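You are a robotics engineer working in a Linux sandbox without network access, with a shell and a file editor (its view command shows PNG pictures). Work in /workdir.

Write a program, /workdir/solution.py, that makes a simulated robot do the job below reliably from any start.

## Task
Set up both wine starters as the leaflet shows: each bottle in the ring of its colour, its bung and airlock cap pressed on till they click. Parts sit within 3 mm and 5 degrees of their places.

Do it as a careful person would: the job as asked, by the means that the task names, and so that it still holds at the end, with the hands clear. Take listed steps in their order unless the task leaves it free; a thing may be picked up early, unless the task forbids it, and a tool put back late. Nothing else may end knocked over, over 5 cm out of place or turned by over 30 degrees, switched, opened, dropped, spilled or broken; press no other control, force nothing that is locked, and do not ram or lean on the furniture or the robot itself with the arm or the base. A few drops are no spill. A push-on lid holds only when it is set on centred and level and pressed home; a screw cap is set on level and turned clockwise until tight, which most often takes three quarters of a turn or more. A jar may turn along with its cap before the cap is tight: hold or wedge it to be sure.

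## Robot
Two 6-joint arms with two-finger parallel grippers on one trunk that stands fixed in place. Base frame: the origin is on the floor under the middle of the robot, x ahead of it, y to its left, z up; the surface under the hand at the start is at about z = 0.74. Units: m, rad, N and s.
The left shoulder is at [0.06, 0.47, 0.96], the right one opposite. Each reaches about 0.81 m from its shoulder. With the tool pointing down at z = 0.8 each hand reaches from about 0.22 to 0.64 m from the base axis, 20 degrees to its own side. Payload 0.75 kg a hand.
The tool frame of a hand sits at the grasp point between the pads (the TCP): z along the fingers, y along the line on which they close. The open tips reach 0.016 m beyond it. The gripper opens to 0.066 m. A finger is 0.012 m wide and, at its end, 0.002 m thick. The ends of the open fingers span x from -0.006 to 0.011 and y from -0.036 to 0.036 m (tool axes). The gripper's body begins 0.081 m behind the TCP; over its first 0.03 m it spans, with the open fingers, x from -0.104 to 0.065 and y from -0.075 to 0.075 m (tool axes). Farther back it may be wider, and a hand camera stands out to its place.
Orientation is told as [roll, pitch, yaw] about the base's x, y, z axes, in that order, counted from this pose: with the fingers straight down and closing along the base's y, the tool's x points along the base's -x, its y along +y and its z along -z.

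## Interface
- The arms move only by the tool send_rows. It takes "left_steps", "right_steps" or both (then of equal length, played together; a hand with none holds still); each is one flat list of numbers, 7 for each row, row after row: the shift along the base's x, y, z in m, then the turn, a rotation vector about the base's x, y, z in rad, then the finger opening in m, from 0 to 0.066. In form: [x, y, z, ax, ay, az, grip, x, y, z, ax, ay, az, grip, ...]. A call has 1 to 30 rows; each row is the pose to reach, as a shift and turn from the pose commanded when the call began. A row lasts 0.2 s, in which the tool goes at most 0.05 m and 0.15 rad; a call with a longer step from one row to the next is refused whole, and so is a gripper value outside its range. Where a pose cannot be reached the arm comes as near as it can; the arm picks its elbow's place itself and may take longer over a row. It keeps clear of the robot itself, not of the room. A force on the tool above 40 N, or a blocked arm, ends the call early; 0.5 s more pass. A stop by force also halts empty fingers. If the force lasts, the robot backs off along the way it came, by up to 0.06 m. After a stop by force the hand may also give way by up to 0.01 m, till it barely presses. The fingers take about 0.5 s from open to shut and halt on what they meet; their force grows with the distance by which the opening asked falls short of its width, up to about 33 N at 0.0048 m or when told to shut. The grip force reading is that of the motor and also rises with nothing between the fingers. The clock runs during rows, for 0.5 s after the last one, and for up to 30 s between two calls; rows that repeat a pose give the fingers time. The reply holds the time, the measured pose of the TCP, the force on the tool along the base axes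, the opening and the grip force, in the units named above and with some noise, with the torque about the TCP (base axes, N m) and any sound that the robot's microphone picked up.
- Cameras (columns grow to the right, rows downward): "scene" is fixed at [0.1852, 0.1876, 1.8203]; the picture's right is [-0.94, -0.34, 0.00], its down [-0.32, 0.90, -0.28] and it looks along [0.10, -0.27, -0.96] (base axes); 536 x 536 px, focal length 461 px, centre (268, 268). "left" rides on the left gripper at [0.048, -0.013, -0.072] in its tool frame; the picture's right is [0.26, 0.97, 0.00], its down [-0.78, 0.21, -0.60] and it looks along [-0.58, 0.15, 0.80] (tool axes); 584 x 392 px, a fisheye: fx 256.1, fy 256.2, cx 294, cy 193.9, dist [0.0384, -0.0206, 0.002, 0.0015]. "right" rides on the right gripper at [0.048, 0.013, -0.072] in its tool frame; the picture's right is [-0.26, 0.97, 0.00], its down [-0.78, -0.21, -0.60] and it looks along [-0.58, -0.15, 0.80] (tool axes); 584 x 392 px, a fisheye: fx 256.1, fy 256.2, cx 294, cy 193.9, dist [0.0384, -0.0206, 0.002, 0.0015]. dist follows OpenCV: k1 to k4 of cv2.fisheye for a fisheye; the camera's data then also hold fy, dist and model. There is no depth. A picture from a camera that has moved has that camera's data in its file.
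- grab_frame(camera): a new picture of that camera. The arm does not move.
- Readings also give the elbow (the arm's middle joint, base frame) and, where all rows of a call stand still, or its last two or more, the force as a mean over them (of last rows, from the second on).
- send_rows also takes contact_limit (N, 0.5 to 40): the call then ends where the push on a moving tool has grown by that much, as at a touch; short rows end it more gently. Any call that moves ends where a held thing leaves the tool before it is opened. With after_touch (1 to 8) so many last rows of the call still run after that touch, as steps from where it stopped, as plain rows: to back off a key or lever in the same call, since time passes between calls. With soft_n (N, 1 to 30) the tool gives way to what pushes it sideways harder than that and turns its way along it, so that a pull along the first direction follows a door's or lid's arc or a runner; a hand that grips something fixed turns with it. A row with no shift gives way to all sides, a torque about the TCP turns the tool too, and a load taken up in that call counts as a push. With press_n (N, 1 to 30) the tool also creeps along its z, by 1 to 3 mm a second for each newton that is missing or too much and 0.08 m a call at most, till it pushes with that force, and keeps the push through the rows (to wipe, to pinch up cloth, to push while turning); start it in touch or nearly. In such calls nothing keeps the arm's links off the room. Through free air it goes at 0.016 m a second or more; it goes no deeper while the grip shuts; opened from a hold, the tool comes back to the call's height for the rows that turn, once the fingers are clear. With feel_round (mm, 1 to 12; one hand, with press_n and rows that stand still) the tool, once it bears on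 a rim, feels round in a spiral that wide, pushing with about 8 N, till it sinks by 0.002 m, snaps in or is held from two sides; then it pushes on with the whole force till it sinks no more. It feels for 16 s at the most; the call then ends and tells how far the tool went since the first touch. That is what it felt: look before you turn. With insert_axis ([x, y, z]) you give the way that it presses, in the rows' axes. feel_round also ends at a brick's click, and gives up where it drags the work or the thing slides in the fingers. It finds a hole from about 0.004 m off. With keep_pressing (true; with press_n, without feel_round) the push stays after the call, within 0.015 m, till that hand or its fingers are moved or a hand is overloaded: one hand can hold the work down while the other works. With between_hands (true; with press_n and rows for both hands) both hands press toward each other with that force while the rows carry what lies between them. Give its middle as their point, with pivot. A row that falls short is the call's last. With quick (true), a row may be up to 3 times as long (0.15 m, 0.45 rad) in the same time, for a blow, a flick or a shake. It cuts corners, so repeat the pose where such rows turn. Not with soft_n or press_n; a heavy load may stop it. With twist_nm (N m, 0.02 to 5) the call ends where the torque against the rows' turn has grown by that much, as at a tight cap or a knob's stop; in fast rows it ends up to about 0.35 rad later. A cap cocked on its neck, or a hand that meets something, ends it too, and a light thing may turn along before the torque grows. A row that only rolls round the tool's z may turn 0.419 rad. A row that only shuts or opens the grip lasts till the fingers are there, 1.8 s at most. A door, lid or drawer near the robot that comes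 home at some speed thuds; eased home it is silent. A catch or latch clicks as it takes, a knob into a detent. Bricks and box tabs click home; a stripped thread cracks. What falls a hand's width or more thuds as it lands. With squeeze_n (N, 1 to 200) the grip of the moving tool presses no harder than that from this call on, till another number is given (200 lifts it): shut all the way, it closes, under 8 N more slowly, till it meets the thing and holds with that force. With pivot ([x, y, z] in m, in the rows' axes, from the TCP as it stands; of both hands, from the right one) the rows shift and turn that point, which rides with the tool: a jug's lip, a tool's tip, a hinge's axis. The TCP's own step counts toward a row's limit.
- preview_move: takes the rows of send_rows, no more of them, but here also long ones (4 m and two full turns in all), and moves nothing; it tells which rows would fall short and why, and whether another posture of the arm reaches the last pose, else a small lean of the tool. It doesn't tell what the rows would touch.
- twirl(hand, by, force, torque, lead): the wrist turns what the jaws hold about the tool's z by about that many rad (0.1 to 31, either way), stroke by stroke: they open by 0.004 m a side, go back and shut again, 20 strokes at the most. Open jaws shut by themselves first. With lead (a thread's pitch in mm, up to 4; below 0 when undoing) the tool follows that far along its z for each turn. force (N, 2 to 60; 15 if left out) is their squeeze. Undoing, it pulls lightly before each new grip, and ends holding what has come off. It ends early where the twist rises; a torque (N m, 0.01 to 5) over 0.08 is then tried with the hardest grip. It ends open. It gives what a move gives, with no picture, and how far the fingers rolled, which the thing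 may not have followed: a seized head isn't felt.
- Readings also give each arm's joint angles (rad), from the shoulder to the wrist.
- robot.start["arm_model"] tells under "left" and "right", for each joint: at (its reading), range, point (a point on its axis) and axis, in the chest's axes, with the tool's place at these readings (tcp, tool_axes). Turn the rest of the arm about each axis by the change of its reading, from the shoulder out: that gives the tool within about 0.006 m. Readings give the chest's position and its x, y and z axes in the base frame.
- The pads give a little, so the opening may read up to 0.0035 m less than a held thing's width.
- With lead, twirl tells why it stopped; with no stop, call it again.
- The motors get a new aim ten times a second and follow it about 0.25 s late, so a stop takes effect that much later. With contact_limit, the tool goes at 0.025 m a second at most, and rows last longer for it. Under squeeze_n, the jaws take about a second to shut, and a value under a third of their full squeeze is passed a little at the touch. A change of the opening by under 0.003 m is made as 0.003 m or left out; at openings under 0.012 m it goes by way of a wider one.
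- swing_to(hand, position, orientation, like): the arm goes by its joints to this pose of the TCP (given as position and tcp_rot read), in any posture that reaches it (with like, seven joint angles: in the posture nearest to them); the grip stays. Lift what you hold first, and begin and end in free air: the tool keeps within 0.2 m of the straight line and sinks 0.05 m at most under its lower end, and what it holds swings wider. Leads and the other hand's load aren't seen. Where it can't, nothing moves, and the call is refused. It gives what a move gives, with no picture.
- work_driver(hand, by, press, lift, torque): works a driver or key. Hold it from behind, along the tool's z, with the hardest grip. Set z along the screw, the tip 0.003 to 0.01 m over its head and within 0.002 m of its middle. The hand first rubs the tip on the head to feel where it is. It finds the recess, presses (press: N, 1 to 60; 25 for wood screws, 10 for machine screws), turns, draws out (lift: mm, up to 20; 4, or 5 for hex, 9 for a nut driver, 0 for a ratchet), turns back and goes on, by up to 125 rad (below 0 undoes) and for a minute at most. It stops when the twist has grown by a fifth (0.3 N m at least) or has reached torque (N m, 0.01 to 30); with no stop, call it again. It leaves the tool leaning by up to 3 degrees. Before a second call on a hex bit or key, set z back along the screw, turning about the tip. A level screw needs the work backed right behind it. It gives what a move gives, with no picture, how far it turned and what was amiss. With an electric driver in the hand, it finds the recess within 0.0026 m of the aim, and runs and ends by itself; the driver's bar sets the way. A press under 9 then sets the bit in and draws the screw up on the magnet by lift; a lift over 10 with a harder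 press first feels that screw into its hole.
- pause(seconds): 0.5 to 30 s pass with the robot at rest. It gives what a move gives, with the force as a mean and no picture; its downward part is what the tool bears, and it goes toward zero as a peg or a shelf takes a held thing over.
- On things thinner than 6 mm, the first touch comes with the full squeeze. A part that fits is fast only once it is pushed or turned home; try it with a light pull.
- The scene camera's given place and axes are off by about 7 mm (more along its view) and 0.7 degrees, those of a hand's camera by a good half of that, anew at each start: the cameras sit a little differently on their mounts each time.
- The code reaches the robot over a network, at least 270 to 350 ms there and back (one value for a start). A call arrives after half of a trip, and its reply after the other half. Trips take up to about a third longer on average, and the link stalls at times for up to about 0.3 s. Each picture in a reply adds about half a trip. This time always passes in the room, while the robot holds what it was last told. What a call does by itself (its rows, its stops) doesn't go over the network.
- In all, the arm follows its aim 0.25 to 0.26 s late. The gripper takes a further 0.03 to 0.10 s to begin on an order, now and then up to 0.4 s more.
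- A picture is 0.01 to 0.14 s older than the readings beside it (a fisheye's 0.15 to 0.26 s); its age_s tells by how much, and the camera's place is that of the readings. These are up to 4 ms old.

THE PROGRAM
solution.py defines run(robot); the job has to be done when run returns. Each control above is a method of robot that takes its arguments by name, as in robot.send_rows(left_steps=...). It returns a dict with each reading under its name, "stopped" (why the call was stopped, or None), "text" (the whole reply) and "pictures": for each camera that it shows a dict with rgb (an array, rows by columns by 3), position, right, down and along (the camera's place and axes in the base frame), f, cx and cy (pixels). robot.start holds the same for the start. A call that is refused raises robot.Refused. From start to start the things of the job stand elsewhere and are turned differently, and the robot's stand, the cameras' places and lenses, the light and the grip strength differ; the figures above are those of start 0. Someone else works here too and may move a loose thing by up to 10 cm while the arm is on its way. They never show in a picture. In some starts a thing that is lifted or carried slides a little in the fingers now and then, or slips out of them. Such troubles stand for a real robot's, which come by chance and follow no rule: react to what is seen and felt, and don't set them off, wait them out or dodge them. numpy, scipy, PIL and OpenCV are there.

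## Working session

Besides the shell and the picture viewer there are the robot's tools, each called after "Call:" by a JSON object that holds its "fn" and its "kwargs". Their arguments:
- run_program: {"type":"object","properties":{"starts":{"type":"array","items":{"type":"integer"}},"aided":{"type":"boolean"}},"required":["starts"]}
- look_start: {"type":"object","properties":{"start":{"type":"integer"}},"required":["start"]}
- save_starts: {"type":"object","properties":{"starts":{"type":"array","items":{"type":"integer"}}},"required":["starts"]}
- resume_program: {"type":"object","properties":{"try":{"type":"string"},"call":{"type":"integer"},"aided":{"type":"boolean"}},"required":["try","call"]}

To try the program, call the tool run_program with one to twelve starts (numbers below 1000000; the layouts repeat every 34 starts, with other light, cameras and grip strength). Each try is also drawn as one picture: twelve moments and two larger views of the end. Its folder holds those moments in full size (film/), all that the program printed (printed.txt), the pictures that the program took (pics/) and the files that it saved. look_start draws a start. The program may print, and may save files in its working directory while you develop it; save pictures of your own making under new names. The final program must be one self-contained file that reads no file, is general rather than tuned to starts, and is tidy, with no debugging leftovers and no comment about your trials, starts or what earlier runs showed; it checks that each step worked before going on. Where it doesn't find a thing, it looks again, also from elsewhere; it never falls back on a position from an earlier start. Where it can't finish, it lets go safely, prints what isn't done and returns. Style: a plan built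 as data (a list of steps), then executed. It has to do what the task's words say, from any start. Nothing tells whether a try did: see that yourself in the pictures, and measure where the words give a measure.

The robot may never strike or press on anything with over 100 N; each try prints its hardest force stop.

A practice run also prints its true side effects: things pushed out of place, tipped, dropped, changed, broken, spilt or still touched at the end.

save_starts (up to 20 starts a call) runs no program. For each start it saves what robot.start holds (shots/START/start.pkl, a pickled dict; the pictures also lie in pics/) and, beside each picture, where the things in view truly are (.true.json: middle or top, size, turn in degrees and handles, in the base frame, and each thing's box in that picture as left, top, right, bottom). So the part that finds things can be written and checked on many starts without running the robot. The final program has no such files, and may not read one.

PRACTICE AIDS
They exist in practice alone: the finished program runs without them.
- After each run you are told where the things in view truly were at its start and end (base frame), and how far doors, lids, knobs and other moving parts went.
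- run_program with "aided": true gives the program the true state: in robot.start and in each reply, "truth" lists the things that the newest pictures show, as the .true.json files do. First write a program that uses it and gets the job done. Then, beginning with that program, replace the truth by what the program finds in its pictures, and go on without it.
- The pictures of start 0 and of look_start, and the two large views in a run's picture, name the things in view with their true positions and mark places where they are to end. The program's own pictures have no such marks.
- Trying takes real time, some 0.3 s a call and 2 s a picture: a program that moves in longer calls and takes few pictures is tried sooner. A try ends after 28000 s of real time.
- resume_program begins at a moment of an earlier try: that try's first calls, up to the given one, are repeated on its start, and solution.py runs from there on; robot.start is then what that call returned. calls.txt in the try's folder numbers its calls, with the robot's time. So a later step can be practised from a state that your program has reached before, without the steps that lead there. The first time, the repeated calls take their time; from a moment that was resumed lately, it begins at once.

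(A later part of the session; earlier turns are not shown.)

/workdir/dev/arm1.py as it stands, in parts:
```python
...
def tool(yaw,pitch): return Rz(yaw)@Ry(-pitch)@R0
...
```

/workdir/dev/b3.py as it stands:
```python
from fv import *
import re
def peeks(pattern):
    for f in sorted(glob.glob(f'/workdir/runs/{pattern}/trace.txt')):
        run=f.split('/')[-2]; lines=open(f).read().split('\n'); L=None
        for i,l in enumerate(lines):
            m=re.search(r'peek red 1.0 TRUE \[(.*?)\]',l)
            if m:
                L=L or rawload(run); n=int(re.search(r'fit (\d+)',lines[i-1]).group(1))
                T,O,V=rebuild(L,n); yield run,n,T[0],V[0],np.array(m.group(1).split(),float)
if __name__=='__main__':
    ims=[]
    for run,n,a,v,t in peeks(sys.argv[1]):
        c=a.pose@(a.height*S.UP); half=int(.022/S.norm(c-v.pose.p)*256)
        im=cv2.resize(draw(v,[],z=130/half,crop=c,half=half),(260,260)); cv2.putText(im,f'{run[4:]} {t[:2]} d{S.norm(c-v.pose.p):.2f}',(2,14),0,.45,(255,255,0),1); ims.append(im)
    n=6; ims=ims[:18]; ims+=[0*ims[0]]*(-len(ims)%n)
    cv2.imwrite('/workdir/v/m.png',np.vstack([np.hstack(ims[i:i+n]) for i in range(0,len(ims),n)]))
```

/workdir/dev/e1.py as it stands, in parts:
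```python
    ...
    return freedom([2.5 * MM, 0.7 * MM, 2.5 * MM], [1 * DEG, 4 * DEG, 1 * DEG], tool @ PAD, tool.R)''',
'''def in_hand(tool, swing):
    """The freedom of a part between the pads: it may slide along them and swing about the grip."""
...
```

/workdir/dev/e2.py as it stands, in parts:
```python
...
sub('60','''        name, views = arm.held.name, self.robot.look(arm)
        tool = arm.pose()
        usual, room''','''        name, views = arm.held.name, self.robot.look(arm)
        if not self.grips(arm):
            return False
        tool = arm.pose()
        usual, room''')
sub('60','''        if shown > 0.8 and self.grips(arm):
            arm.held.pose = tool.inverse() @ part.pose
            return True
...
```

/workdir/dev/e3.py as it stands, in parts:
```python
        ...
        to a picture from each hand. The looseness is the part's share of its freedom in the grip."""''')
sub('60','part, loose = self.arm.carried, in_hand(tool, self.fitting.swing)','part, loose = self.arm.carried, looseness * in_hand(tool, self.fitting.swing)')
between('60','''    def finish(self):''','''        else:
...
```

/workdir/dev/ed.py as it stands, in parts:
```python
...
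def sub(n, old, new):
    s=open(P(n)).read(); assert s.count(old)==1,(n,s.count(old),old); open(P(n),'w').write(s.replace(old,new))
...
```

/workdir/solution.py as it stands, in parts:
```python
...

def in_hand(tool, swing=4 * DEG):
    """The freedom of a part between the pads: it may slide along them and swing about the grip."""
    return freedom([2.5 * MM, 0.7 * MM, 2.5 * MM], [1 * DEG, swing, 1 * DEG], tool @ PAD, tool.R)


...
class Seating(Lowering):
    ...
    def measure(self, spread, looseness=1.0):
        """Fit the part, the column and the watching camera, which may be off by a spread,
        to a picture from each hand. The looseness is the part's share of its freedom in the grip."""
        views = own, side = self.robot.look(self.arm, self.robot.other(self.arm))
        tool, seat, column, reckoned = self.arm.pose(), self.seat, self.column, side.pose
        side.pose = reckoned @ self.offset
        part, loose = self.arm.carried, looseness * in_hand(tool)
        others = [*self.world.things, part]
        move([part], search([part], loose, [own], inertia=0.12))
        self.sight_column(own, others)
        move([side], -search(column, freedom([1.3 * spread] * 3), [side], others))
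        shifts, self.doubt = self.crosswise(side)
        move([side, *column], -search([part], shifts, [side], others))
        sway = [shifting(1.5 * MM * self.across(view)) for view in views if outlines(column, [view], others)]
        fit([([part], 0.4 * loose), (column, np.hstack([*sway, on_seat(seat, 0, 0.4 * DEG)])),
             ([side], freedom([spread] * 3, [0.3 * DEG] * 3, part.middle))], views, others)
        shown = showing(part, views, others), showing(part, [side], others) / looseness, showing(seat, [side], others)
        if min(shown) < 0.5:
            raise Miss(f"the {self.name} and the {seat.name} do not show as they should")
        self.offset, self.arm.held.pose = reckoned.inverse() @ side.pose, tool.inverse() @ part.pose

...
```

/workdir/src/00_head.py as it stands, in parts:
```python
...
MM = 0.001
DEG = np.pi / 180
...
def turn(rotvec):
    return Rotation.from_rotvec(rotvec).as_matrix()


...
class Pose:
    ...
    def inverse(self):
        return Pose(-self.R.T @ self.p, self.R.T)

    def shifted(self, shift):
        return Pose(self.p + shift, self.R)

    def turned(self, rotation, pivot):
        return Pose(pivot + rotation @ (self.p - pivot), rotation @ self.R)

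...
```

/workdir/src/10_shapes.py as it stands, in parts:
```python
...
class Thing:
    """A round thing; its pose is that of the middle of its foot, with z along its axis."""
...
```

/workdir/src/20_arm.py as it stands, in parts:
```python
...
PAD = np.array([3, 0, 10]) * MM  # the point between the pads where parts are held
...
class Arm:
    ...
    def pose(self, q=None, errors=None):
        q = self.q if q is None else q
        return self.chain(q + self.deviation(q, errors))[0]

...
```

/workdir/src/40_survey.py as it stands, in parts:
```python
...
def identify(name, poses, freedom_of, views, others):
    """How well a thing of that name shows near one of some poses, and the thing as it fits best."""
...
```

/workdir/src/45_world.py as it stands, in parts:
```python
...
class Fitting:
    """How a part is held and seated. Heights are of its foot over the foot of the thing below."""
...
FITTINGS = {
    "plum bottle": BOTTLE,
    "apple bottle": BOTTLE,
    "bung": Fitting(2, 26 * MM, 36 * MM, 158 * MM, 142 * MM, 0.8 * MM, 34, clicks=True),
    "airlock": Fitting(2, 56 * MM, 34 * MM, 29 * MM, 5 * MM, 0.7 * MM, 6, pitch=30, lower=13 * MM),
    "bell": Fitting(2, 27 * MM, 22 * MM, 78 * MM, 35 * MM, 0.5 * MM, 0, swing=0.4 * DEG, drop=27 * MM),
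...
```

```bash
cd /workdir; cat src/50_space.py src/70_plan.py; cat build.sh; cat dev/rec.py
```

```text
# ---------------------------------------------------------------- keeping clear

# The hand's body and camera as spheres (x, y, z, radius) in the tool frame, in millimetres.
HAND_BODY = np.array([(x, y, -96, 18) for x in (-20, 20) for y in (-60, -36, -12, 12, 36, 60)]
                     + [(x, y, -96, 18) for x in (-45, -67, -88) for y in (-7, 7)]
                     + [(50, y, -88, 21) for y in (-12, 12)] + [(0, 0, z, 46) for z in (-135, -168, -200)]) * MM
FINGER = np.array([(x, y, 16 - back, 0.5 + back / 25) for back in (0, 7, 15, 25, 37, 51, 67, 83)
                   for x in (7.3 + 0.25 * back, 3 - 0.05 * back, -1.3 - 0.36 * back)
                   for y in (0.5 + back / 25, 2 + 0.4 * back)]) * MM
ROOM = 25 * MM  # the clearance kept on the way


def spheres(arm, q, gap, held=None):
    """Centres and radii that cover the fingers, the hand, the arm and a held part."""
    tool, _, (shoulder, _, elbow, wrist, _, _) = arm.chain(q + arm.deviation(q))
    local = [(FINGER + [0, gap / 2, 0, 0]) * [1, side, 1, 1] for side in (-1, 1)] + [HAND_BODY]
    if held:
        local.append(np.pad(held.pose @ held.surface, [(0, 0), (0, 1)]))
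    local = np.vstack(local)
    links = np.vstack([np.linspace(wrist, elbow, 7), np.linspace(elbow, shoulder, 6)[1:3]])
    return np.vstack([tool @ local[:, :3], links]), np.r_[local[:, 3], np.full(len(links), 0.048)]


def clearances(arm, path, gap, obstacles, held=None):
    """The least distance to the table and to obstacles at each of some joint positions."""
    centres, radii = map(np.array, zip(*(spheres(arm, q, gap, held) for q in path)))
    least = centres[..., 2] - TABLE - radii
    fingers = least[:, :2 * len(FINGER)]
    fingers += np.minimum(12 * fingers, 12 * MM)  # they may come close to the table
    for obstacle in obstacles:
        least = np.minimum(least, obstacle.distance(centres) - radii)
    return least.min(1)


class Limb:
    """An arm, at one or more joint positions, as an obstacle for the other."""

    def __init__(self, arm, *path):
        self.centres, self.radii = map(np.concatenate, zip(*(spheres(arm, q, OPEN, arm.held) for q in path or [arm.q])))

    def distance(self, points):
        gaps = cdist(points.reshape(-1, 3), self.centres) - self.radii
        return gaps.min(1).reshape(points.shape[:-1]) - 10 * MM


def raised(arm, q, height):
    """A straight way up to a height, drawn toward the shoulder or away from it as reach demands."""
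    start = arm.pose(q)
    if start.p[2] > height - 0.01:
        return []
    inward = unit(level(arm.shoulder - start.p))
    paths = [arm.line(start, start.shifted((height - start.p[2]) * UP + pull * inward))
             for pull in (0, 0.03, -0.03, 0.06, -0.06, 0.1, 0.15)]
    return min(filter(None, paths), key=lambda path: max(strain(path[-1]), strain(q) + 0.3), default=None)


def sweeps(arm, start, goal):
    """Ways between two joint positions: round the shoulder with the tool steady, then by the joints."""
    count = int(np.abs(goal - start).max() / 0.035) + 3
    ends = [arm.pose(q) for q in (start, goal)]
    turns = [arm.heading(pose.p) for pose in ends]
    first, last = (pose.turned(about_z(-angle), arm.shoulder) for pose, angle in zip(ends, turns))
    spin = bearing(last.R[:, 1]) - bearing(first.R[:, 1])
    spin = (spin + np.pi) % (2 * np.pi) - np.pi
    lean = rotvec(about_z(-spin) @ last.R @ first.R.T)
    path = [arm.solve(Pose(first.p + share * (last.p - first.p), about_z(share * spin) @ turn(share * lean) @ first.R)
                      .turned(about_z(turns[0] + share * (turns[1] - turns[0])), arm.shoulder))
            for share in np.linspace(0, 1, count)]
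    if all(q is not None for q in path) and np.abs(np.diff(path, axis=0)).max() < 0.35:
        yield path[1:]
    yield list(np.linspace(start, goal, count)[1:])


def route(arm, goal, obstacles):
    """The lowest way to joint positions that keeps clear, as legs: up, across and down."""
    best, best_lack = None, np.inf
    for height in np.r_[0, np.arange(0.84, 1.25, 0.04)]:
        up, down = raised(arm, arm.q, height), raised(arm, goal, height)
        if up is None or down is None or (height and not up and not down):
            continue
        for across in sweeps(arm, [arm.q, *up][-1], [goal, *down][-1]):
            legs = [leg for leg in (up, across, [goal, *down][-2::-1] if down else []) if len(leg)]
            path = [arm.q, *itertools.chain(*legs)]
            poses = [arm.pose(q) for q in path]
            if arm.held and arm.held.name in BANDS:
                leans = [angle_between((pose @ arm.held.pose).axis, UP) for pose in poses]
                if max(leans) > leans[0] + 13 * DEG:
                    continue
            clear = clearances(arm, path, arm.gap, obstacles, arm.held)
            gone = np.r_[0, np.cumsum(norm(np.diff([pose.p for pose in poses], axis=0)))]
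            wanted = np.minimum(ROOM, np.minimum(clear[0] + 0.1 * gone, clear[-1] + 0.1 * (gone[-1] - gone)))
            lack = (wanted - clear).max()
            if lack < 2 * MM:
                return legs
            if lack < best_lack and np.all(clear > np.minimum(wanted - 4 * MM, 10 * MM)):
                best, best_lack = legs, lack
    if best is None:
        raise Trouble(f"there is no free way for the {arm.side} arm")
    return best


# ---------------------------------------------------------------- choosing holds and outlooks

BACK_OFF, LIFT = 75 * MM, 45 * MM
# Angles between the fingers and a part's axis, in degrees; beyond 65 a part cannot be seated.
PITCHES = (35, 44, 27, 18, 55, 8, 65, 78, 90, 102, 115, 130, 145, -5, -25, -40, -55, -65, -78, -90, -102, -115, -130, -145)
USUAL_SPARE, LEAST_SPARE = 22 * MM, 11 * MM  # by how much the open hand is wider than a part


@dataclass
class Hold:
    cost: float
    arm: Arm
    tool: Pose
    opening: float


def backed(tool, way=BACK_OFF):
    return tool @ Pose(-way * UP)


def opening_for(name, spare=USUAL_SPARE):
    return min(FITTINGS[name].width + spare, OPEN)


def strain(q):
    """A cost for joint positions that are near their ends, stretch the elbow or twist the wrist."""
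    margin = np.minimum(q - JOINTS_LOW, JOINTS_HIGH - q)
    return 16 * np.sum(np.maximum([0.25, 0.25, 0.5, 0.25, 0.25, 0.25] - margin, 0) ** 2) + 0.15 * abs(q[3]) + 0.1 * abs(q[5])


def grasp_for(name, pitch):
    """The pose of the tool in the frame of a part that it holds with its fingers at a pitch."""
    axes, fitting = tool_axes(0, pitch * DEG), FITTINGS[name]
    grip = fitting.grip - np.interp(abs(pitch), [35, 55], [0, fitting.lower])
    if abs(pitch) > 90:
        grip = min(grip, Thing(name, None).height - 10 * MM)
    return Pose(grip * UP - axes @ PAD, axes)


def best_hold(arm, name, pose, grasp, obstacles, random, reserve=1.0, spares=(USUAL_SPARE,)):
    """The best way round its axis for an arm to have a part at a pose in a grasp, or None.
    The reserve keeps the joints off their ends and the fingers from lying level."""
    if norm(pose.p - arm.shoulder) > 0.92:
        return None
    options = []
    for spin in np.arange(0, 360, 10) * DEG:
        tool = pose @ Pose(np.zeros(3), about_z(spin)) @ grasp
        if tool.R[2, 2] < -0.35 * reserve and abs(tool.R[2, 1]) < 0.5:
            ends = (tool, tool.shifted(LIFT * UP), backed(tool), backed(tool, BACK_OFF / 2))
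            path = list(itertools.takewhile(lambda q: q is not None, (arm.solve(end, 0.06 * reserve) for end in ends)))
            if len(path) == len(ends):
                cost = max(map(strain, path)) + 4 * abs(tool.R[2, 1]) + random()
                options += [(cost + 2 * rank, tool, path, opening_for(name, spare)) for rank, spare in enumerate(spares)]
    best = None
    for cost, tool, path, opening in sorted(options, key=lambda option: option[0]):
        if best and cost > best.cost:
            break
        clear = clearances(arm, path, opening, obstacles).min()
        cost += 5 * max(1 - clear / ROOM, 0) ** 2 + max(5 - clear / MM, 0)
        if clear > 1 * MM and (not best or cost < best.cost):
            best = Hold(cost, arm, tool, opening)
    return best


def best_move(arms, part, target, obstacles, seated, random):
    """The cheapest pair of holds that takes a part to a target pose in one grip, or None.
    With no target, a lying part is only to be taken up, and will swing upright in the grip."""
    best, least = None, np.inf
    swing, model = 0 if target else 90, Thing(part.name, Pose(np.zeros(3)))
    costs = sorted((min(abs(pitch - swing * np.sign(pitch) - FITTINGS[part.name].pitch) / 22, 3), pitch) for pitch in PITCHES)
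    for (cost, pitch), arm in itertools.product(costs, arms):
        grasp = grasp_for(part.name, pitch)
        cramped = (model.distance(grasp @ HAND_BODY[:, :3]) - HAND_BODY[:, 3]).min() < 18 * MM
        if cost < least - 0.7 and not cramped and not (seated and abs(pitch) > 65):
            pick = best_hold(arm, part.name, part.pose, grasp, obstacles[0], random, spares=(USUAL_SPARE, LEAST_SPARE))
            place = best_hold(arm, part.name, target, grasp, obstacles[1], random) if pick and target else pick
            if place and cost + pick.cost + place.cost < least:
                best, least = (pick, place), cost + pick.cost + place.cost
    return best and Move(least, part, target, seated, *best)


@dataclass
class Move:
    cost: float
    part: Thing
    target: Pose
    seats: bool
    pick: Hold
    place: Hold


def looks_across(arm, point, direction, backdrops, tried):
    """Ways (cost, line of sight, tool axes) to see a point from the side, across a direction.
    Lines of sight that end on a backdrop, or that are like ones tried before, cost more."""
    around = point + 35 * MM * np.vstack([np.eye(3), -np.eye(3)])
    for azimuth, dip in grid(np.arange(0, 360, 15), (24, 36, 50)) * DEG:
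        sight, crossing = about_z(azimuth) @ about_y(dip)[:, 0], abs(np.sin(azimuth - bearing(direction)))
        if crossing > 0.55 and sight @ level(point - arm.shoulder) > -0.1:
            cost = 3 * (1 - crossing) + dip / (40 * DEG)
            cost += 1.5 * sum(other.pierced(around, point + sight).mean() for other in backdrops)
            cost += 2 * sum(angle_between(sight, other) < 22 * DEG for other in tried)
            for aside, tip in ((0, 16), (-25, 12), (25, 12)):
                yield cost + abs(aside) / 60, sight, tool_axes(azimuth + aside * DEG, (90 - tip) * DEG - dip)


def looks_down(arm, point):
    """Ways to see a point from steeply above; a rolled hand brings its camera farther out."""
    heading = arm.heading(point)
    for dip, pitch, roll in itertools.product((86, 79, 72, 65), range(0, 61, 15), range(-150, 151, 30)):
        sight = about_z(heading) @ about_y(dip * DEG)[:, 0]
        axes = tool_axes(heading, pitch * DEG) @ about_z(roll * DEG)
        right, down, along = sight @ axes @ arm.mount.R
        if abs(right) < along and -0.62 * along < down < 0:
            yield (86 - dip) / 10 + abs(roll) / 150, sight, axes


def outlook(arm, point, looks, obstacles, hiding, random):
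    """The best joint positions for one of some ways to see a point, or None."""
    options = [(cost + 8 * distance + random(), point - distance * sight, axes)
               for (cost, sight, axes), distance in itertools.product(looks, (0.15, 0.18, 0.22, 0.27, 0.35))]
    best, least = None, np.inf
    for cost, eye, axes in sorted(options, key=lambda option: option[0]):
        tool = Pose(eye - axes @ arm.mount.p, axes)
        q = arm.solve(tool) if cost < least else None
        if q is not None and cost + strain(q) < least:
            around = point + 22 * MM * np.vstack([np.eye(3), -np.eye(3)])
            seen = not any(other.pierced(around, eye).any() for other in (*hiding, *finger_blocks(tool, OPEN)))
            if seen and clearances(arm, [q], OPEN, obstacles)[0] > ROOM:
                best, least = q, cost + strain(q)
    return best


# ---------------------------------------------------------------- the plan

@dataclass(frozen=True)
class Step:
    """A part that is to be seated on what stands in the ring of a colour."""
    part: str
    ring: str

    def done(self, world):
        return any(thing.name == self.part for thing in world.stacks[self.ring])

    def __str__(self):
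        return f"{self.part} at the {self.ring} ring"


PLAN = [
    Step("plum bottle", "purple"), Step("apple bottle", "yellow"),
    Step("bung", "purple"), Step("bung", "yellow"),
    Step("airlock", "purple"), Step("airlock", "yellow"),
    Step("bell", "purple"), Step("bell", "yellow"),
    Step("cap", "purple"), Step("cap", "yellow"),
]
TRIES = 12  # for each step


def run(controls):
    worker, tries, sure = Worker(controls), Counter(), False

    def undone():
        return [step for step in PLAN if not step.done(worker.world)]

    while undone() and tries[undone()[0]] < TRIES:
        step = undone()[0]
        worker.variety = min(tries[step] / 3, 1)
        tries[step] += 1
        try:
            if not sure:
                worker.survey()
                sure = True
            if step == undone()[0]:
                worker.advance(step.part, worker.world.stacks[step.ring])
        except (Trouble, controls.Refused) as trouble:
            print(f"Trouble with the {step}: {trouble}")
            sure = False
    for _ in range(3):
        try:
            worker.withdraw()
            break
        except (Trouble, controls.Refused) as trouble:
            print(f"Trouble in clearing the hands: {trouble}")
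    print("Not done: " + "; ".join(map(str, undone())) if undone() else "Both wine starters are set up.")
#!/bin/sh
cd /workdir
if [ "$1" = final ]; then cat src/*.py > solution.py; else cat src/*.py dev/rec.py > solution.py; fi
python3 -c "import ast;ast.parse(open('/workdir/solution.py').read())" && wc -l solution.py


# ---- development recorder (not part of the final program)
import pickle as _pickle, copy as _copy, time as _time
np.set_printoptions(precision=1, suppress=True, linewidth=200)
_LOG, _TXT, _NOW = [], open('trace.txt', 'w'), [0.0]
def _say(*a):
    print(f'[{len(_LOG) - 1} {_NOW[0]:.0f}s]', *a, file=_TXT, flush=True)
class _Recorder:
    def __init__(self, robot):
        self._r = robot; self.start = robot.start; self.Refused = robot.Refused
        _LOG.append(dict(name='start', reply=dict(robot.start)))
    def __getattr__(self, name):
        def call(**kw):
            try: reply = getattr(self._r, name)(**kw)
            except self.Refused as e:
                _LOG.append(dict(name=name, kw=kw, refused=str(e))); _say('REFUSED', name, e); raise
            keep = dict(reply); keep.pop('text', None)
            if keep.get('pictures'): keep['pictures'] = {c: dict(p, rgb=cv2.imencode('.png', np.asarray(p['rgb'], np.uint8))[1]) for c, p in keep['pictures'].items()}
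            _LOG.append(dict(name=name, kw=kw, reply=keep)); _NOW[0] = reply.get('time_s', _NOW[0])
            odd = {k: v for k, v in reply.items() if not k.startswith(('left_', 'right_', 'chest', 'truth', 'pictures', 'text', 'time_s', 'stops so', 'taken', 'head pan')) and 'allow a turn' not in k and v is not None}
            if odd and name != 'preview_move': _say('   !!', str(odd)[:260])
            return reply
        return call
def _plain(t): return (t.name, t.pose.p.copy(), t.pose.R.copy())
def _wrap(owner, name, before=None, after=None):
    get = owner.get if isinstance(owner, dict) else lambda n, d=None: getattr(owner, n, d)
    f = get(name, None)
    if f is None: return
    def g(*a, **k):
        if before: before(*a, **k)
        try: r = f(*a, **k)
        except Trouble as e:
            if not getattr(e, 'told', 0): _say('TROUBLE in', name, ':', e); e.told = 1
            raise
        if after: after(r, *a, **k)
        return r
    if isinstance(owner, dict): owner[name] = g
    else: setattr(owner, name, g)
_G = globals()
def _tag(views, *a, **k):
    for i, v in enumerate(views): v.index = len(_LOG) - len(views) + i
_wrap(Robot, 'look', after=_tag)
_FITS, _QUIET = [], [0]
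def _after_fit(r, free, views, others=(), *a, **k):
    if _QUIET[0]: return
    things = list(dict.fromkeys(b for g, _ in free for b in g if isinstance(b, Thing)))
    _FITS.append(dict(things=[_plain(t) for t in things], others=[_plain(t) for t in others if t not in things and isinstance(t, Thing)],
                      views=[(v.index, v.pose.p.copy(), v.pose.R.copy(), [(b.pose.p, b.pose.R, b.faces) for b in v.fingers], v.arm.balance) for v in views]))
    _say('    fit', len(_FITS) - 1, ' '.join(f"{t.name}:" + '/'.join(f'{showing(t, [v], others):.1f}' for v in views) for t in things))
_wrap(_G, 'fit', after=_after_fit)
def _q1(*a, **k): _QUIET[0] = 1; _say('survey')
def _q0(r, w, *a, **k):
    _QUIET[0] = 0
    _say('stock', ' '.join(f"{t.name}{(t.pose.p * 1e3).round().astype(int).tolist()}" + ('' if t.pose.axis[2] > .99 else f'z{t.pose.axis[2]:.2f}') for t in w.world.things).replace(', ', ','))
    _LOG[-1]['calibration'] = [(a.errors, a.mount.p, a.mount.R, a.balance) for a in w.arms]
_wrap(Worker, 'survey', _q1, _q0)
def _hand(arm):
    h = arm.held.pose; g = h.inverse() @ PAD * 1e3
    return f'pad-on-part h{g[2]:.1f} r{norm(g[:2]):.1f} tilt{np.degrees(angle_between((arm.pose() @ h).axis, UP)):.1f} gap{arm.gap * 1e3:.1f}'
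def _pos(s): 
    return f'{s.position() * 1e3} ang{np.degrees(angle_between((s.arm.pose() @ s.arm.held.pose).axis, (s.target or s.seat.pose).axis)):.1f}'
_wrap(Worker, 'reach_for', lambda w, hold, part: _say('PICK', part.name, hold.arm.side, f'cost {hold.cost:.1f} pitch {np.degrees(angle_between(-hold.tool.axis, part.pose.axis)):.0f}', part.pose.p * 1e3))
_wrap(Worker, 'find_again', after=lambda r, w, arm, part, *a: _say('  found', part.pose.p * 1e3, f'tilt{np.degrees(angle_between(part.pose.axis, UP)):.1f}'))
def _htrue(arm):
    p = Thing(arm.held.name, arm.pose() @ arm.held.pose); t = _truth(p, .06)
    return f"true {(np.array(t['centre']) - p.middle) * 1e3} tilt {t['tilt']}" if t else ''
_wrap(Worker, 'finds_in_hand', after=lambda r, w, arm: _say('  hold', r, _hand(arm), _htrue(arm)))
def _truth(thing, d=.03):
    c = [t for t in _LOG[-1].get('reply', {}).get('truth') or [] if t['name'] == _TN.get(thing.name) and norm(np.array(t['centre']) - thing.middle) < d]
    return min(c, key=lambda t: norm(np.array(t['centre']) - thing.middle)) if c else None
_wrap(_G, 'wrong_way_round', after=lambda r, part, view: _say('  WAY', r, part.name, 'fit', len(_FITS) - 1, f'tilt {np.degrees(angle_between(part.pose.axis, UP)):.0f}', 'true', (_truth(part) or {}).get('tilt')) if part.name in BORES else 0)
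_wrap(Seating, 'measure', lambda s, *a, **k: _say('  before ', _pos(s)) if s.arm.held else 0, lambda r, s, *a, **k: _say('  measure', _pos(s), _hand(s.arm), f'seat tilt{np.degrees(angle_between(s.seat.pose.axis, UP)):.1f}', 'offset', s.offset.p * 1e3) if s.arm.held else 0)
_TN = {'bung': 'bored bung', 'airlock': 'airlock', 'bell': 'airlock bell', 'cap': 'airlock cap', 'plum bottle': 'plum starter bottle', 'apple bottle': 'apple starter bottle'}
def _true(thing):
    for e in _LOG[:-4:-1]:
        c = [np.array(t['centre']) for t in e.get('reply', {}).get('truth') or [] if t['name'] == _TN.get(thing.name) and norm(np.array(t['centre']) - thing.middle) < .03]
        if c: return min(c, key=lambda c: norm(c - thing.middle))
def _true_rel(part, seat):
    a, b = _true(part), _true(seat)
    return '' if a is None or b is None else f'TRUE {(a - b) * 1e3} err {((part.middle - seat.middle) - (a - b)) * 1e3}'
_wrap(Seating, 'measure', after=lambda r, s, *a, **k: _say('    ', s.name, _true_rel(Thing(s.name, s.arm.pose() @ s.arm.held.pose), s.seat)))
def _red(r, airlock, view):
    bell = Thing('bell', home_pose('bell', airlock)); _say('  peek red', round(float(r), 2), _true_rel(bell, airlock))
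_wrap(_G, 'bell_shows', after=_red)
_SEAT = [None]
for _n in ('enter', 'finish', 'press', 'retreat'):
    _wrap(Lowering if _n == 'press' else Seating, _n, lambda s, *a, _n=_n, **k: (_SEAT.__setitem__(0, s), _say(' ', _n)), lambda r, s, *a, **k: _SEAT.__setitem__(0, None))
def _after_step(r, arm, goal, point, *a):
    s = _SEAT[0]
    if s and s.arm.held: _say('      step', _pos(s), f'load {arm.payload:.0f} fz {arm.force[2]:.0f} gap {arm.gap * 1e3:.1f}')
    else: _say('      step miss', arm.miss(goal, point)[:3] * 1e3)
_wrap(Arm, 'step', after=_after_step)
for _n in ('let_go', 'watch', 'seat', 'set_down', 'withdraw', 'choose', 'rise', 'put_away', 'reseat', 'accept', 'tour', 'stand_up'): _wrap(Worker, _n, lambda *a, _n=_n, **k: _say(' ', _n))
def _pre(w, name, stack):
    if name == 'bell' and PEEK_EMPTY: w.peek(top_of(stack))
PEEK_EMPTY = False
_wrap(Worker, 'advance', _pre); _wrap(Worker, 'conclude')
TRIES = 6
def _home(part, seat):
    m = home_pose(part.name, seat).inverse() @ part.pose
    _say('  home?', part.name, (m @ (part.height / 2 * UP) - part.height / 2 * UP) * 1e3, f'tilt{np.degrees(angle_between(m.axis, UP)):.1f}')
_wrap(_G, 'at_home', _home); _wrap(Seating, 'inspect')
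_wrap(Worker, 'choose', after=lambda r, *a: _say('  move cost', f'{r.cost:.1f}', 'seats' if r.seats else f'RELAY to {r.target.p * 1e3} z{r.target.axis[2]:.1f}' if r.target else 'STAND'))
_run = run
def run(robot):
    try: _run(_Recorder(robot))
    finally:
        _LOG[0]['fits'] = _FITS; _pickle.dump(_LOG, open('log.pkl', 'wb')); _say('end; cpu', round(_time.process_time()))
```

```bash
cd /workdir; cat src/40_survey.py
```

```text
# ---------------------------------------------------------------- calibration

def balance_colours(arm, views):
    """Set the camera's gains so that the table has its usual colour."""
    spots = grid(np.arange(0.24, 0.62, 0.01), np.arange(-0.45, 0.45, 0.01), [TABLE])
    colours = np.vstack([sample(view.rgb, view.project(spots)[None])[0][view.sees(spots)] for view in views])
    tint = colours[:, 2] / (colours[:, 0] + 0.01)
    arm.balance = TABLE_COLOUR / np.median(colours[tint > np.median(tint)], axis=0)


def calibrate_mount(arm, views):
    """Find how the camera sits on the hand from where it sees the fingers."""
    fingers = Fingers(Pose(np.zeros(3)))
    for view in views:
        view.pose, view.fingers = arm.mount, []
    motions = freedom([4 * MM, 4 * MM, 5.5 * MM], [0.3 * DEG] * 3, arm.mount.p, arm.mount.R)
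    move([fingers], search([fingers], motions[:, :3], views))
    fit([([fingers], motions)], views)
    share = support(fingers, views)
    arm.mount = fingers.pose.inverse() @ arm.mount
    for view in views:
        view.place()
    if share < 0.6:
        raise Trouble(f"the {arm.side} camera does not show its fingers")


def calibrate_arms(arms, views, sightings):
    """Fit the arms' errors and the things' places on the table to sightings, which are triples
    of a view, a thing and the direction to its middle in the camera's axes."""
    things = list(dict.fromkeys(thing for _, thing, _ in sightings))
    view_of, thing_of = np.array([(views.index(view), things.index(thing)) for view, thing, _ in sightings]).T
    directions = np.array([sighting[2] for sighting in sightings])
    middles = np.array([thing.middle for thing in things])

    def unpack(values):
        errors = ERRORS_USUAL + ERRORS_SPREAD * values[:18].reshape(2, 9)
        return dict(zip(arms, errors)), np.pad(values[18:].reshape(-1, 2), [(0, 0), (0, 1)]) * 0.03

    def misses(values, outlier):
        errors, shifts = unpack(values)
        cameras = [view.arm.pose(view.q, errors[view.arm]) @ view.arm.mount for view in views]
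        places, axes = np.array([c.p for c in cameras])[view_of], np.array([c.R for c in cameras])[view_of]
        miss = unit((middles + shifts)[thing_of] - places) - np.einsum("nij,nj->ni", axes, directions)
        miss /= (1 + (norm(miss)[:, None] / outlier) ** 2) ** 0.4
        return np.r_[miss.ravel() / (0.25 * DEG), values]

    values = np.r_[np.ravel([(arm.errors - ERRORS_USUAL) / ERRORS_SPREAD for arm in arms]), np.zeros(2 * len(things))]
    for outlier in (3 * DEG, 0.6 * DEG):
        values = least_squares(misses, values, args=(outlier,), ftol=1e-4).x
    errors, shifts = unpack(values)
    for arm in arms:
        arm.errors = errors[arm]
    for thing, shift in zip(things, shifts):
        thing.pose = thing.pose.shifted(shift)
    for view in views:
        view.place()
    return things


def sighting(view, thing, middle):
    return view, thing, unit(view.pose.inverse() @ middle)


# ---------------------------------------------------------------- finding things

CELL = 3 * MM
MAP_X, MAP_Y = np.arange(0.14, 0.9, CELL), np.arange(-0.62, 0.66, CELL)
# Red less green and green less blue, as shares of the brightness, and the brightness; their spreads.
# The brightness of pale parts is counted against their surroundings, so that shade does not hide them.
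LOOKS = {
    "table": ((-0.16, -0.16, 0.36), (0.08, 0.08, 0.17)),
    "purple": ((0.28, -0.42, 0.3), (0.15, 0.22, 0.3)),
    "yellow": ((0.24, 0.75, 0.47), (0.15, 0.25, 0.35)),
    "plum bottle": ((0.15, -0.06, 0.3), (0.11, 0.12, 0.25)),
    "apple bottle": ((0.23, 0.44, 0.45), (0.12, 0.17, 0.3)),
    "bung": ((0.73, 0.18, 0.35), (0.2, 0.12, 0.3)),
    "cap": ((1.17, 0.06, 0.3), (0.28, 0.14, 0.3)),
    "airlock": ((-0.13, -0.07, 1.8), (0.09, 0.09, 0.5)),
    "bell": ((-0.03, -0.02, 1.8), (0.09, 0.1, 0.5)),
    "paper": ((0, 0.01, 0.78), (0.08, 0.1, 0.35)),
    "block": ((0.16, 0.2, 0.5), (0.07, 0.08, 0.2)),
}
BANDS = {"plum bottle": "purple", "apple bottle": "yellow"}
SHOWS_AT = {"bung": [0.02], "cap": [0.009], "bell": [0.016], "airlock": [0.05, 0.018]}  # heights over the table
# How a part lies on its side: its tilt in degrees and the height of its middle in millimetres.
LYING = {"plum bottle": (92, 31), "apple bottle": (92, 31), "bung": (68, 17), "airlock": (90, 18),
         "bell": (90, 11), "cap": (90, 21.5)}
LEAST_SUPPORT = {"plum bottle": 0.35, "apple bottle": 0.35, "airlock": 0.39, "bell": 0.56}
CERTAIN = 1.4  # a thing that shows so well needs no further search
LEAFLET_WIDTH, LEAFLET_DEPTH, LEAFLET_HEIGHT = 0.42, 0.193, 0.265


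def likeness(rgb, look):
    """How much colours resemble a look, from 0 to 1."""
    red, green, blue = np.moveaxis(rgb, -1, 0)
    light = (red + green + blue) / 3
    features = [(red - green) / (light + 0.04), (green - blue) / (light + 0.04), light]
    if look in ("airlock", "bell"):
        around = cv2.medianBlur(np.uint8(light.clip(0.1, 1) * 255), 35) / 255
        features[2] = np.minimum(light / around, LOOKS[look][0][2])
    distance = sum(((value - usual) / spread) ** 2 for value, usual, spread in zip(features, *LOOKS[look]))
    return 1 / (1 + distance ** 3)


class TableMap:
    """Level layers above the table that tell in what share of the views a place has some look."""

    def __init__(self, views):
        self.views, self.layers = views, {}
        pixels = grid(np.arange(0, 392, 4), np.arange(0, 584, 4))[:, ::-1]
        self.clear = [view.sees(view.pose.p + 0.3 * view.rays(pixels)).reshape(98, 146).astype(np.float32)
                      for view in views]

    def singly(self, look, height):
        """For each view, the layer's likeness to a look, and where the view shows the layer."""
        if height not in self.layers:
            spots = grid(MAP_X, MAP_Y, [TABLE + height]).reshape(len(MAP_X), len(MAP_Y), 3).astype(np.float32)
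            pixels = [view.project(spots) for view in self.views]
            self.layers = {height: [(view.colours(at), (sample(clear, at / 4) > 0.9) & view.covers(at))
                                    for view, clear, at in zip(self.views, self.clear, pixels)]}
        return [(likeness(colours, look) * shown, shown) for colours, shown in self.layers[height]]

    def layer(self, look, height):
        total, count = np.sum(self.singly(look, height), axis=0)
        return total / (count + 0.7)


def averaged(layer, inside, reach):
    """The mean of a layer over a region round each place; inside tells which offsets it holds."""
    offsets = np.arange(-round(reach / CELL), round(reach / CELL) + 1) * CELL
    kernel = inside(*np.meshgrid(offsets, offsets, indexing="ij")).astype(np.float32)
    return cv2.filter2D(layer, -1, kernel / kernel.sum(), borderType=cv2.BORDER_CONSTANT)


def over_disc(layer, outer, inner=0.0):
    return averaged(layer, lambda x, y: (np.hypot(x, y) <= outer) & (np.hypot(x, y) >= inner), outer)


def over_strip(layer, heading, ahead, aside):
    """The mean over offsets that lie in one range ahead and in another to either side."""
    def inside(x, y):
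        forward, across = x * np.cos(heading) + y * np.sin(heading), np.abs(y * np.cos(heading) - x * np.sin(heading))
        return (forward >= ahead[0]) & (forward <= ahead[1]) & (across >= aside[0]) & (across <= aside[1])
    return averaged(layer, inside, np.hypot(np.abs(ahead).max(), aside[1]))


def summits(score, least, count=1):
    """The best places of a map, on the table."""
    rows, columns = np.nonzero((score == ndimage.maximum_filter(score, 9)) & (score > least))
    order = np.argsort(-score[rows, columns])[:count]
    return [np.array([MAP_X[row], MAP_Y[column], TABLE]) for row, column in zip(rows[order], columns[order])]


def ring_score(layer):
    return over_disc(layer, 0.044, 0.036) - over_disc(layer, 0.027) - over_disc(layer, 0.062, 0.053)


def best_turned(score, headings, least):
    """The pose on the table where a score, which is a map for each heading, is highest."""
    heading = max(headings, key=lambda heading: score(heading).max())
    return [Pose(place, about_z(heading)) for place in summits(score(heading), least)]


def find_furniture(table):
    """The leaflet, by the foot of its face, and the drilled block."""
    bare, paper, wood = table.layer("table", 0), table.layer("paper", 0), table.layer("block", 0.026)
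    half, slope = LEAFLET_WIDTH / 2, unit([LEAFLET_HEIGHT, 0, LEAFLET_DEPTH / 2])
    tent = np.array([[-slope[0], 0, slope[2], 0], [*slope, LEAFLET_DEPTH * slope[0]],
                     [0, 1, 0, half], [0, -1, 0, half], [0, 0, 1, LEAFLET_HEIGHT]])

    def leaflet_score(heading):
        face = over_strip(paper, heading, (0.003, 0.02), (0, half))
        before = over_strip(bare, heading, (-0.02, -0.003), (0, half))
        beside = over_strip(paper, heading, (0, 0.02), (half + 0.005, half + 0.04))
        return face * before * (1 - beside) ** 2

    def block_score(heading):
        return over_strip(wood, heading, (-0.028, 0.028), (0, 0.06))

    leaflets = best_turned(leaflet_score, np.arange(-76, 77, 2) * DEG, 0.2)
    blocks = best_turned(block_score, np.arange(0, 180, 6) * DEG, 0.3)
    return [Block(pose, tent) for pose in leaflets] + [Block(pose, box_faces(0.056, 0.12, 0.028)) for pose in blocks]


def candidates(name, table):
    """Where a thing of that name may be, the likeliest first: each a list of poses over one place."""
    if name.endswith("ring"):
        places = summits(ring_score(table.layer(name.split()[0], 0.027)), 0.15, 2)
        return [[Pose(place)] for place in places]
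    if name in BANDS:
        score = over_disc(table.layer(name, 0.06), 0.024) * over_disc(table.layer(BANDS[name], 0.138), 0.02)
        wine, band = table.layer(name, 0.04), table.layer(BANDS[name], 0.04)

        def lying_score(heading):
            return over_strip(wine, heading, (-0.068, 0.012), (0, 0.022)) * over_strip(band, heading, (0.052, 0.068), (0, 0.016))

        return ([[Pose(place)] for place in summits(score, 0.02, 3)]
                + [[lying_pose(name, pose.p, bearing(pose.R[:, 0]))]
                   for pose in best_turned(lying_score, np.arange(0, 360, 10) * DEG, 0.02)])
    radius, places = Thing(name, None).radius, []
    on_bare = 0.3 + over_disc(table.layer("table", 0), 0.04, 0.025)
    for layer in (table.layer(name, height) for height in SHOWS_AT[name]):
        score = over_disc(layer, 0.8 * radius) - over_disc(layer, 2.2 * radius, 1.6 * radius)
        places += summits(score * on_bare, 0.1, 6)
    return [resting_poses(name, place) for place in places]


def lying_pose(name, place, heading):
    tilt, height = LYING[name]
    axes = about_z(heading) @ about_y(tilt * DEG)
    return Pose(place + height * MM * UP - Thing(name, None).height / 2 * axes[:, 2], axes)


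def resting_poses(name, place, step=30 * DEG):
    """A part with its middle over a place: upright, on its head, then lying in all directions."""
    upright = Thing(name, Pose(place))
    return [upright.pose, upright.end_for_end(), *(lying_pose(name, place, heading) for heading in np.arange(0, 6.2, step))]


def on_table(thing, spread):
    """The freedom of a thing that rests on the table."""
    if not thing.lies:
        return freedom([spread, spread, 1 * MM], [0.7 * DEG, 0.7 * DEG, 0], thing.pose.p)
    return freedom([spread, spread, spread / 2], [0, 6 * DEG, 12 * DEG], thing.middle, about_z(bearing(thing.pose.axis)))


def nearest_views(place, views, hiding=(), count=5):
    views = [view for view in views if view.sees(place[None] + 0.02 * UP, hiding)[0]]
    return sorted(views, key=lambda view: norm(view.pose.p - place))[:count]


def showing(thing, views, others):
    """How well a thing shows where it is taken to be; from 1 on it counts as seen."""
    return support(thing, views, others) / LEAST_SUPPORT.get(thing.name, 0.5)


def locate(thing, motions, views, others):
    """Fit a thing to the views and tell how well it shows in them."""
    move([thing], search([thing], motions, views, others))
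    fit([([thing], motions)], views, others)
    return showing(thing, views, others)


def identify(name, poses, freedom_of, views, others):
    """How well a thing of that name shows near one of some poses, and the thing as it fits best."""
    best = -1, None
    for pose in poses:
        thing = Thing(name, pose)
        shown = locate(thing, freedom_of(thing), views, others)
        if shown > best[0] + 0.1:
            best = shown, thing
        if shown > CERTAIN:
            break
    return best


def calibrate(arms, views):
    """Calibrate both arms and cameras: roughly by the rings, then by the red parts as well."""
    for arm in arms:
        own = [view for view in views if view.arm is arm]
        balance_colours(arm, own)
        calibrate_mount(arm, own)
    table, sightings = TableMap(views), []
    for colour in BANDS.values():
        found = [(view, place) for view, (layer, _) in zip(views, table.singly(colour, 0.027))
                 for place in summits(ring_score(layer), 0.42)]
        if len(found) < 3:
            raise Trouble(f"the {colour} ring is not to be seen")
        middle = np.median([place for _, place in found], axis=0)
        ring = Thing(colour + " ring", Pose(middle + (BOARD_TOP - TABLE) * UP))
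        sightings += [sighting(view, ring, place + 0.025 * UP) for view, place in found]
    marks = calibrate_arms(arms, views, sightings)
    table, sightings = TableMap(views), []
    marks += [Thing(name, poses[0]) for name in ("bung", "cap") for poses in candidates(name, table)[:2]]
    for view, mark in itertools.product(views, marks):
        copy = replace(mark)
        if view.sees(mark.middle[None])[0] and locate(copy, freedom([4 * MM, 4 * MM, 0]), [view], ()) > CERTAIN:
            sightings.append(sighting(view, mark, copy.middle))
    if len(sightings) < 16:
        raise Trouble("too little is to be seen to calibrate the arms")
    calibrate_arms(arms, views, sightings)
```

```bash
cd /workdir; cat dev/ed.py; cat tr.sh; ls runs | tail -20; cat dev/b5.py; cat dev/b7.py
```

```text
import glob
def P(n): return glob.glob(f'/workdir/src/{n}*.py')[0] if not n.startswith('/') else n
def sub(n, old, new):
    s=open(P(n)).read(); assert s.count(old)==1,(n,s.count(old),old); open(P(n),'w').write(s.replace(old,new))
def between(n, a, b, new):
    s=open(P(n)).read(); i=s.index(a); j=s.index(b,i) if b else len(s); open(P(n),'w').write(s[:i]+new+s[j:])
#!/bin/sh
# digest of a run's traces
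for f in /workdir/runs/$1*/trace.txt; do echo "== $f"; grep "TROUBLE\|DROPPED\|RELAY\|STAND\|stand_up\|WAY True\|accept\|REFUSED\|hold False\|!!\|end;${2:+\|$2}" $f | grep -v "'snap'}" | cut -c1-${W:-170}; done
032_start37
032_start38
032_start41
032_start47
033_start43
033_start45
033_start46
033_start49
033_start51
033_start54
033_start55
033_start56
034_start34
034_start35
034_start36
034_start39
034_start40
034_start44
034_start46
034_start48
from b3 import *
S.SHAPES['top']=(S.Drum(29.3,29.3,11,'white','face'),)
S.SHAPES['rim']=(S.Drum(77,77,18.1,'white','face',14.9),)
R=[]; last=None
for run,n,a,v,t in peeks(sys.argv[1]):
    if run!=last: L=rawload(run); lines=open(f'/workdir/runs/{run}/trace.txt').read().split('\n'); last=run
    rim=S.Thing('rim',a.pose); S.fit([([rim],S.freedom([.002]*3))],[v],())
    b=S.Thing('top',S.home_pose('bell',rim)); sh=S.locate(b,S.freedom([.002,.002,0]),[v],())
    d=(b.middle-S.Thing('top',S.home_pose('bell',rim)).middle)*1e3
    k=next(i for i,l in enumerate(lines) if f'fit {n} ' in l)
    lg=max(i for i in range(k) if 'let_go' in lines[i]); fin=max(i for i in range(k) if 'finish' in lines[i])
    if k-lg>6 or lg-fin>16: continue
    c=int(re.match(r'\[(\d+)',lines[lg]).group(1)); side='left' if 'left_steps' in L[c+1]['kw'] else 'right'
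    if side+'_tcp_rot' not in L[c]['reply']: continue
    Rt=S.Rotation.from_euler('xyz',L[c]['reply'][side+'_tcp_rot']).as_matrix()@S.FINGERS_DOWN
    y=S.unit(S.level(Rt[:,1])); x=np.cross(y,S.UP); H=np.array([x,y]); pitch=np.degrees(S.angle_between(Rt[:,2],-S.UP))
    def rel(e):
        T=e['reply'].get('truth') or []
        for b in T:
            if b['name']=='airlock bell' and b['centre'][2]>.94:
                for q in T:
                    if q['name']=='airlock' and S.norm(np.subtract(q['centre'],a.middle))<.01 and S.norm(np.subtract(q['centre'],b['centre'])[:2])<.01: return np.subtract(b['centre'],q['centre'])*1e3,b['tilt'],q['tilt']
    r=rel(L[c])
    m=re.search(r'step \[(.*?)\]',lines[lg-1]); est=np.array(m.group(1).split(),float) if m else np.full(3,np.nan)
    me=max(i for i in range(k) if ' err [' in lines[i] and 'peek' not in lines[i]); err=np.array(re.search(r'err \[(.*?)\]',lines[me]).group(1).split(),float)
    if r is None: continue
    sg=np.array([1,1 if side=='left' else -1])
    row=np.r_[pitch,H@est*sg,-H@err*sg,H@r[0]*sg,H@t*sg,H@d*sg,r[1],r[2],lg-fin-2]; R.append(row)
    print(run[:3],run[9:].ljust(2),side[0],row.round(1))
R=np.array(R); print('pitch est(2) measerr(2) pre(2) post(2) peek(2) tilts steps'); print(np.nanmean(R,0)); print(np.nanstd(R,0))
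for nm,x in (('pre-est',R[:,5:7]-R[:,1:3]),('post-pre',R[:,7:9]-R[:,5:7]),('peek-est',R[:,9:11]-R[:,1:3]),('peek-pre',R[:,9:11]-R[:,5:7])): print(nm,np.nanmean(x,0),np.nanstd(x,0))
from fv import *
import re
np.set_printoptions(precision=0,suppress=True,linewidth=200)
def rel(e,c):
    T=e.get('reply',{}).get('truth') or []; out={}
    for t in T:
        if t['centre'][2]>.93 and S.norm(np.subtract(t['centre'],c)[:2])<.012: out[t['name']]=t
    return out
for f in sorted(glob.glob(f'/workdir/runs/{sys.argv[1]}/trace.txt')):
    run=f.split('/')[-2]; L=rawload(run); lines=open(f).read().split('\n'); on=False; rows=[]
    for l in lines:
        if 'PICK' in l: on='PICK cap' in l; rows=[]
        if on and ' step [' in l: rows.append((int(re.match(r'\[(\d+)',l).group(1)),np.array(re.search(r'step \[(.*?)\]',l).group(1).split(),float)))
        if on and 'let_go' in l and rows:
            caps=[t for t in L[rows[-1][0]]['reply'].get('truth') or [] if t['name']=='airlock cap' and t['centre'][2]>.96]
            best=None
            for cap in caps:
                seq=[(c,p,rel(L[c],cap['centre'])) for c,p in rows]
                seq=[(c,p,r) for c,p,r in seq if len(r)==3]
                if seq and seq[0][2]['airlock cap']['centre'][2]>.98: best=seq
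            if best:
                s=''; last=None
                for c,p,r in best:
                    b=(np.subtract(r['airlock bell']['centre'],r['airlock']['centre'])*1e3)[:2]; k=np.subtract(r['airlock cap']['centre'],r['airlock']['centre'])*1e3
                    big=last is not None and (S.norm(b-last)>1.2 or abs(r['airlock bell']['tilt']-r['airlock']['tilt'])>1.5)
                    if k[2]<50: s+=f" {'*' if big else ''}{k[2]+33:.0f}({S.norm(k[:2]):.0f},{r['airlock cap']['tilt']})"
                    if last is None: first=b
                    last=b
                print(run[:3],run[9:],first,last,'d%.1f'%S.norm(first-last),s[:110])
            on=False
```

```bash
cd /workdir; grep -n "PICK bell" -A22 runs/033_start54/trace.txt | grep -v "step" | cut -c1-200 | head -70
```

```text
338:[392 711s] PICK bell left cost 1.0 pitch 35 [ 316.2 -167.5  740.4]
339-[398 728s]     fit 79 bell:1.8
340-[398 728s]   found [ 315.8 -165.   739.5] tilt0.3
341-[401 732s]     fit 80 bell:1.8
342-[401 732s]   found [ 316.  -165.5  739. ] tilt0.5
343-[401 732s]   WAY False bell fit 80 tilt 0 true 0
344-[404 737s]     fit 81 bell:1.5
345-[404 737s]   found [ 315.7 -165.9  738.8] tilt0.5
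354-[415 752s]     fit 82 bell:1.5
355-[415 752s]   hold True pad-on-part h26.1 r0.6 tilt0.6 gap22.1 true [ 3.1 -2.5  1.7] tilt 0
356-[418 756s]     fit 83 bell:1.7
357-[418 756s]   hold True pad-on-part h26.1 r0.7 tilt1.1 gap22.1 true [ 3.8 -1.7  2.1] tilt 1
358-[418 756s]   seat
359-[420 766s]   watch
360-[423 772s]     fit 84 bell:1.4
--
399:[457 826s] PICK bell right cost 1.0 pitch 55 [ 687.3 -168.6  740.3]
400-[462 840s]     fit 90 bell:1.6
401-[462 840s]   found [ 683.1 -171.9  740. ] tilt0.3
402-[465 844s]     fit 91 bell:1.4
403-[465 844s]   found [ 683.4 -171.7  740. ] tilt0.6
404-[465 844s]   WAY False bell fit 91 tilt 1 true 0
405-[468 848s]     fit 92 bell:1.5
406-[468 848s]   found [ 683.4 -171.4  740. ] tilt0.8
410-[474 858s]     fit 93 bell:1.2
411-[474 858s]   hold True pad-on-part h24.6 r5.0 tilt0.4 gap21.8 true [3.9 0.3 1.9] tilt 0
412-[477 862s]     fit 94 bell:1.2
413-[477 862s]   hold True pad-on-part h24.4 r4.7 tilt1.5 gap21.8 true [4.3 0.9 1.3] tilt 0
414-[477 862s]   seat
415-[479 872s]   watch
416-[482 878s]     fit 95 bell:1.0
417-[482 878s]     fit 96 bell:1.3
418-[482 878s]     fit 97 bell:1.3
419-[482 878s]     fit 98 bell:1.0
420-[482 878s]     fit 99 bell:1.0
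421-[482 878s]     fit 100 bell:1.3
```

```bash
cd /workdir/dev; python3 - <<'E'
from ed import *
sub('60','''def in_hand(tool, swing=4 * DEG):''','''def in_hand(tool, swing):''')
sub('60','''looseness * in_hand(tool)''','''looseness * in_hand(tool, self.fitting.swing)''')
sub('60','''        tool = arm.pose()
        usual, room = tool @ arm.held.pose, Thing(name, None).height - (arm.held.pose.inverse() @ PAD)[2]
        others = [usual.shifted(-slide * usual.axis).turned(turn(swing * tool.R[:, 1]), tool @ PAD)
                  for swing in (0, 15 * DEG, -15 * DEG) for slide in np.arange(0, room + 5 * MM, 8 * MM)]
        shown, part = identify(name, [usual], lambda _: in_hand(tool, FITTINGS[name].swing), views, ())
        if shown < 1.1:
            better, moved = identify(name, others, lambda _: 2.5 * in_hand(tool), views, ())
''','''        tool, swing = arm.pose(), FITTINGS[name].swing
        usual, room = tool @ arm.held.pose, Thing(name, None).height - (arm.held.pose.inverse() @ PAD)[2]
        shown, part = identify(name, [usual], lambda _: in_hand(tool, swing), views, ())
        if shown < 1.1:
            swing = swing if shown > 0.8 else Fitting.swing
            others = [usual.shifted(-slide * usual.axis).turned(turn(angle * tool.R[:, 1]), tool @ PAD)
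                      for angle in (0, 4 * swing, -4 * swing) for slide in np.arange(0, room + 5 * MM, 8 * MM)]
            better, moved = identify(name, others, lambda _: 2.5 * in_hand(tool, swing), views, ())
''')
E
cd ..; ./build.sh; grep -n "in_hand(" src/*.py
```

```text
2128 solution.py
src/60_skills.py:7:def in_hand(tool, swing):
src/60_skills.py:93:        part, loose = self.arm.carried, looseness * in_hand(tool, self.fitting.swing)
src/60_skills.py:269:    def finds_in_hand(self, arm):
src/60_skills.py:276:        shown, part = identify(name, [usual], lambda _: in_hand(tool, swing), views, ())
src/60_skills.py:281:            better, moved = identify(name, others, lambda _: 2.5 * in_hand(tool, swing), views, ())
src/60_skills.py:288:        if not self.finds_in_hand(arm):
src/60_skills.py:370:        self.finds_in_hand(arm)
src/60_skills.py:425:            if pressed and not (self.finds_in_hand(arm) and entered(arm.carried, stack)):
```

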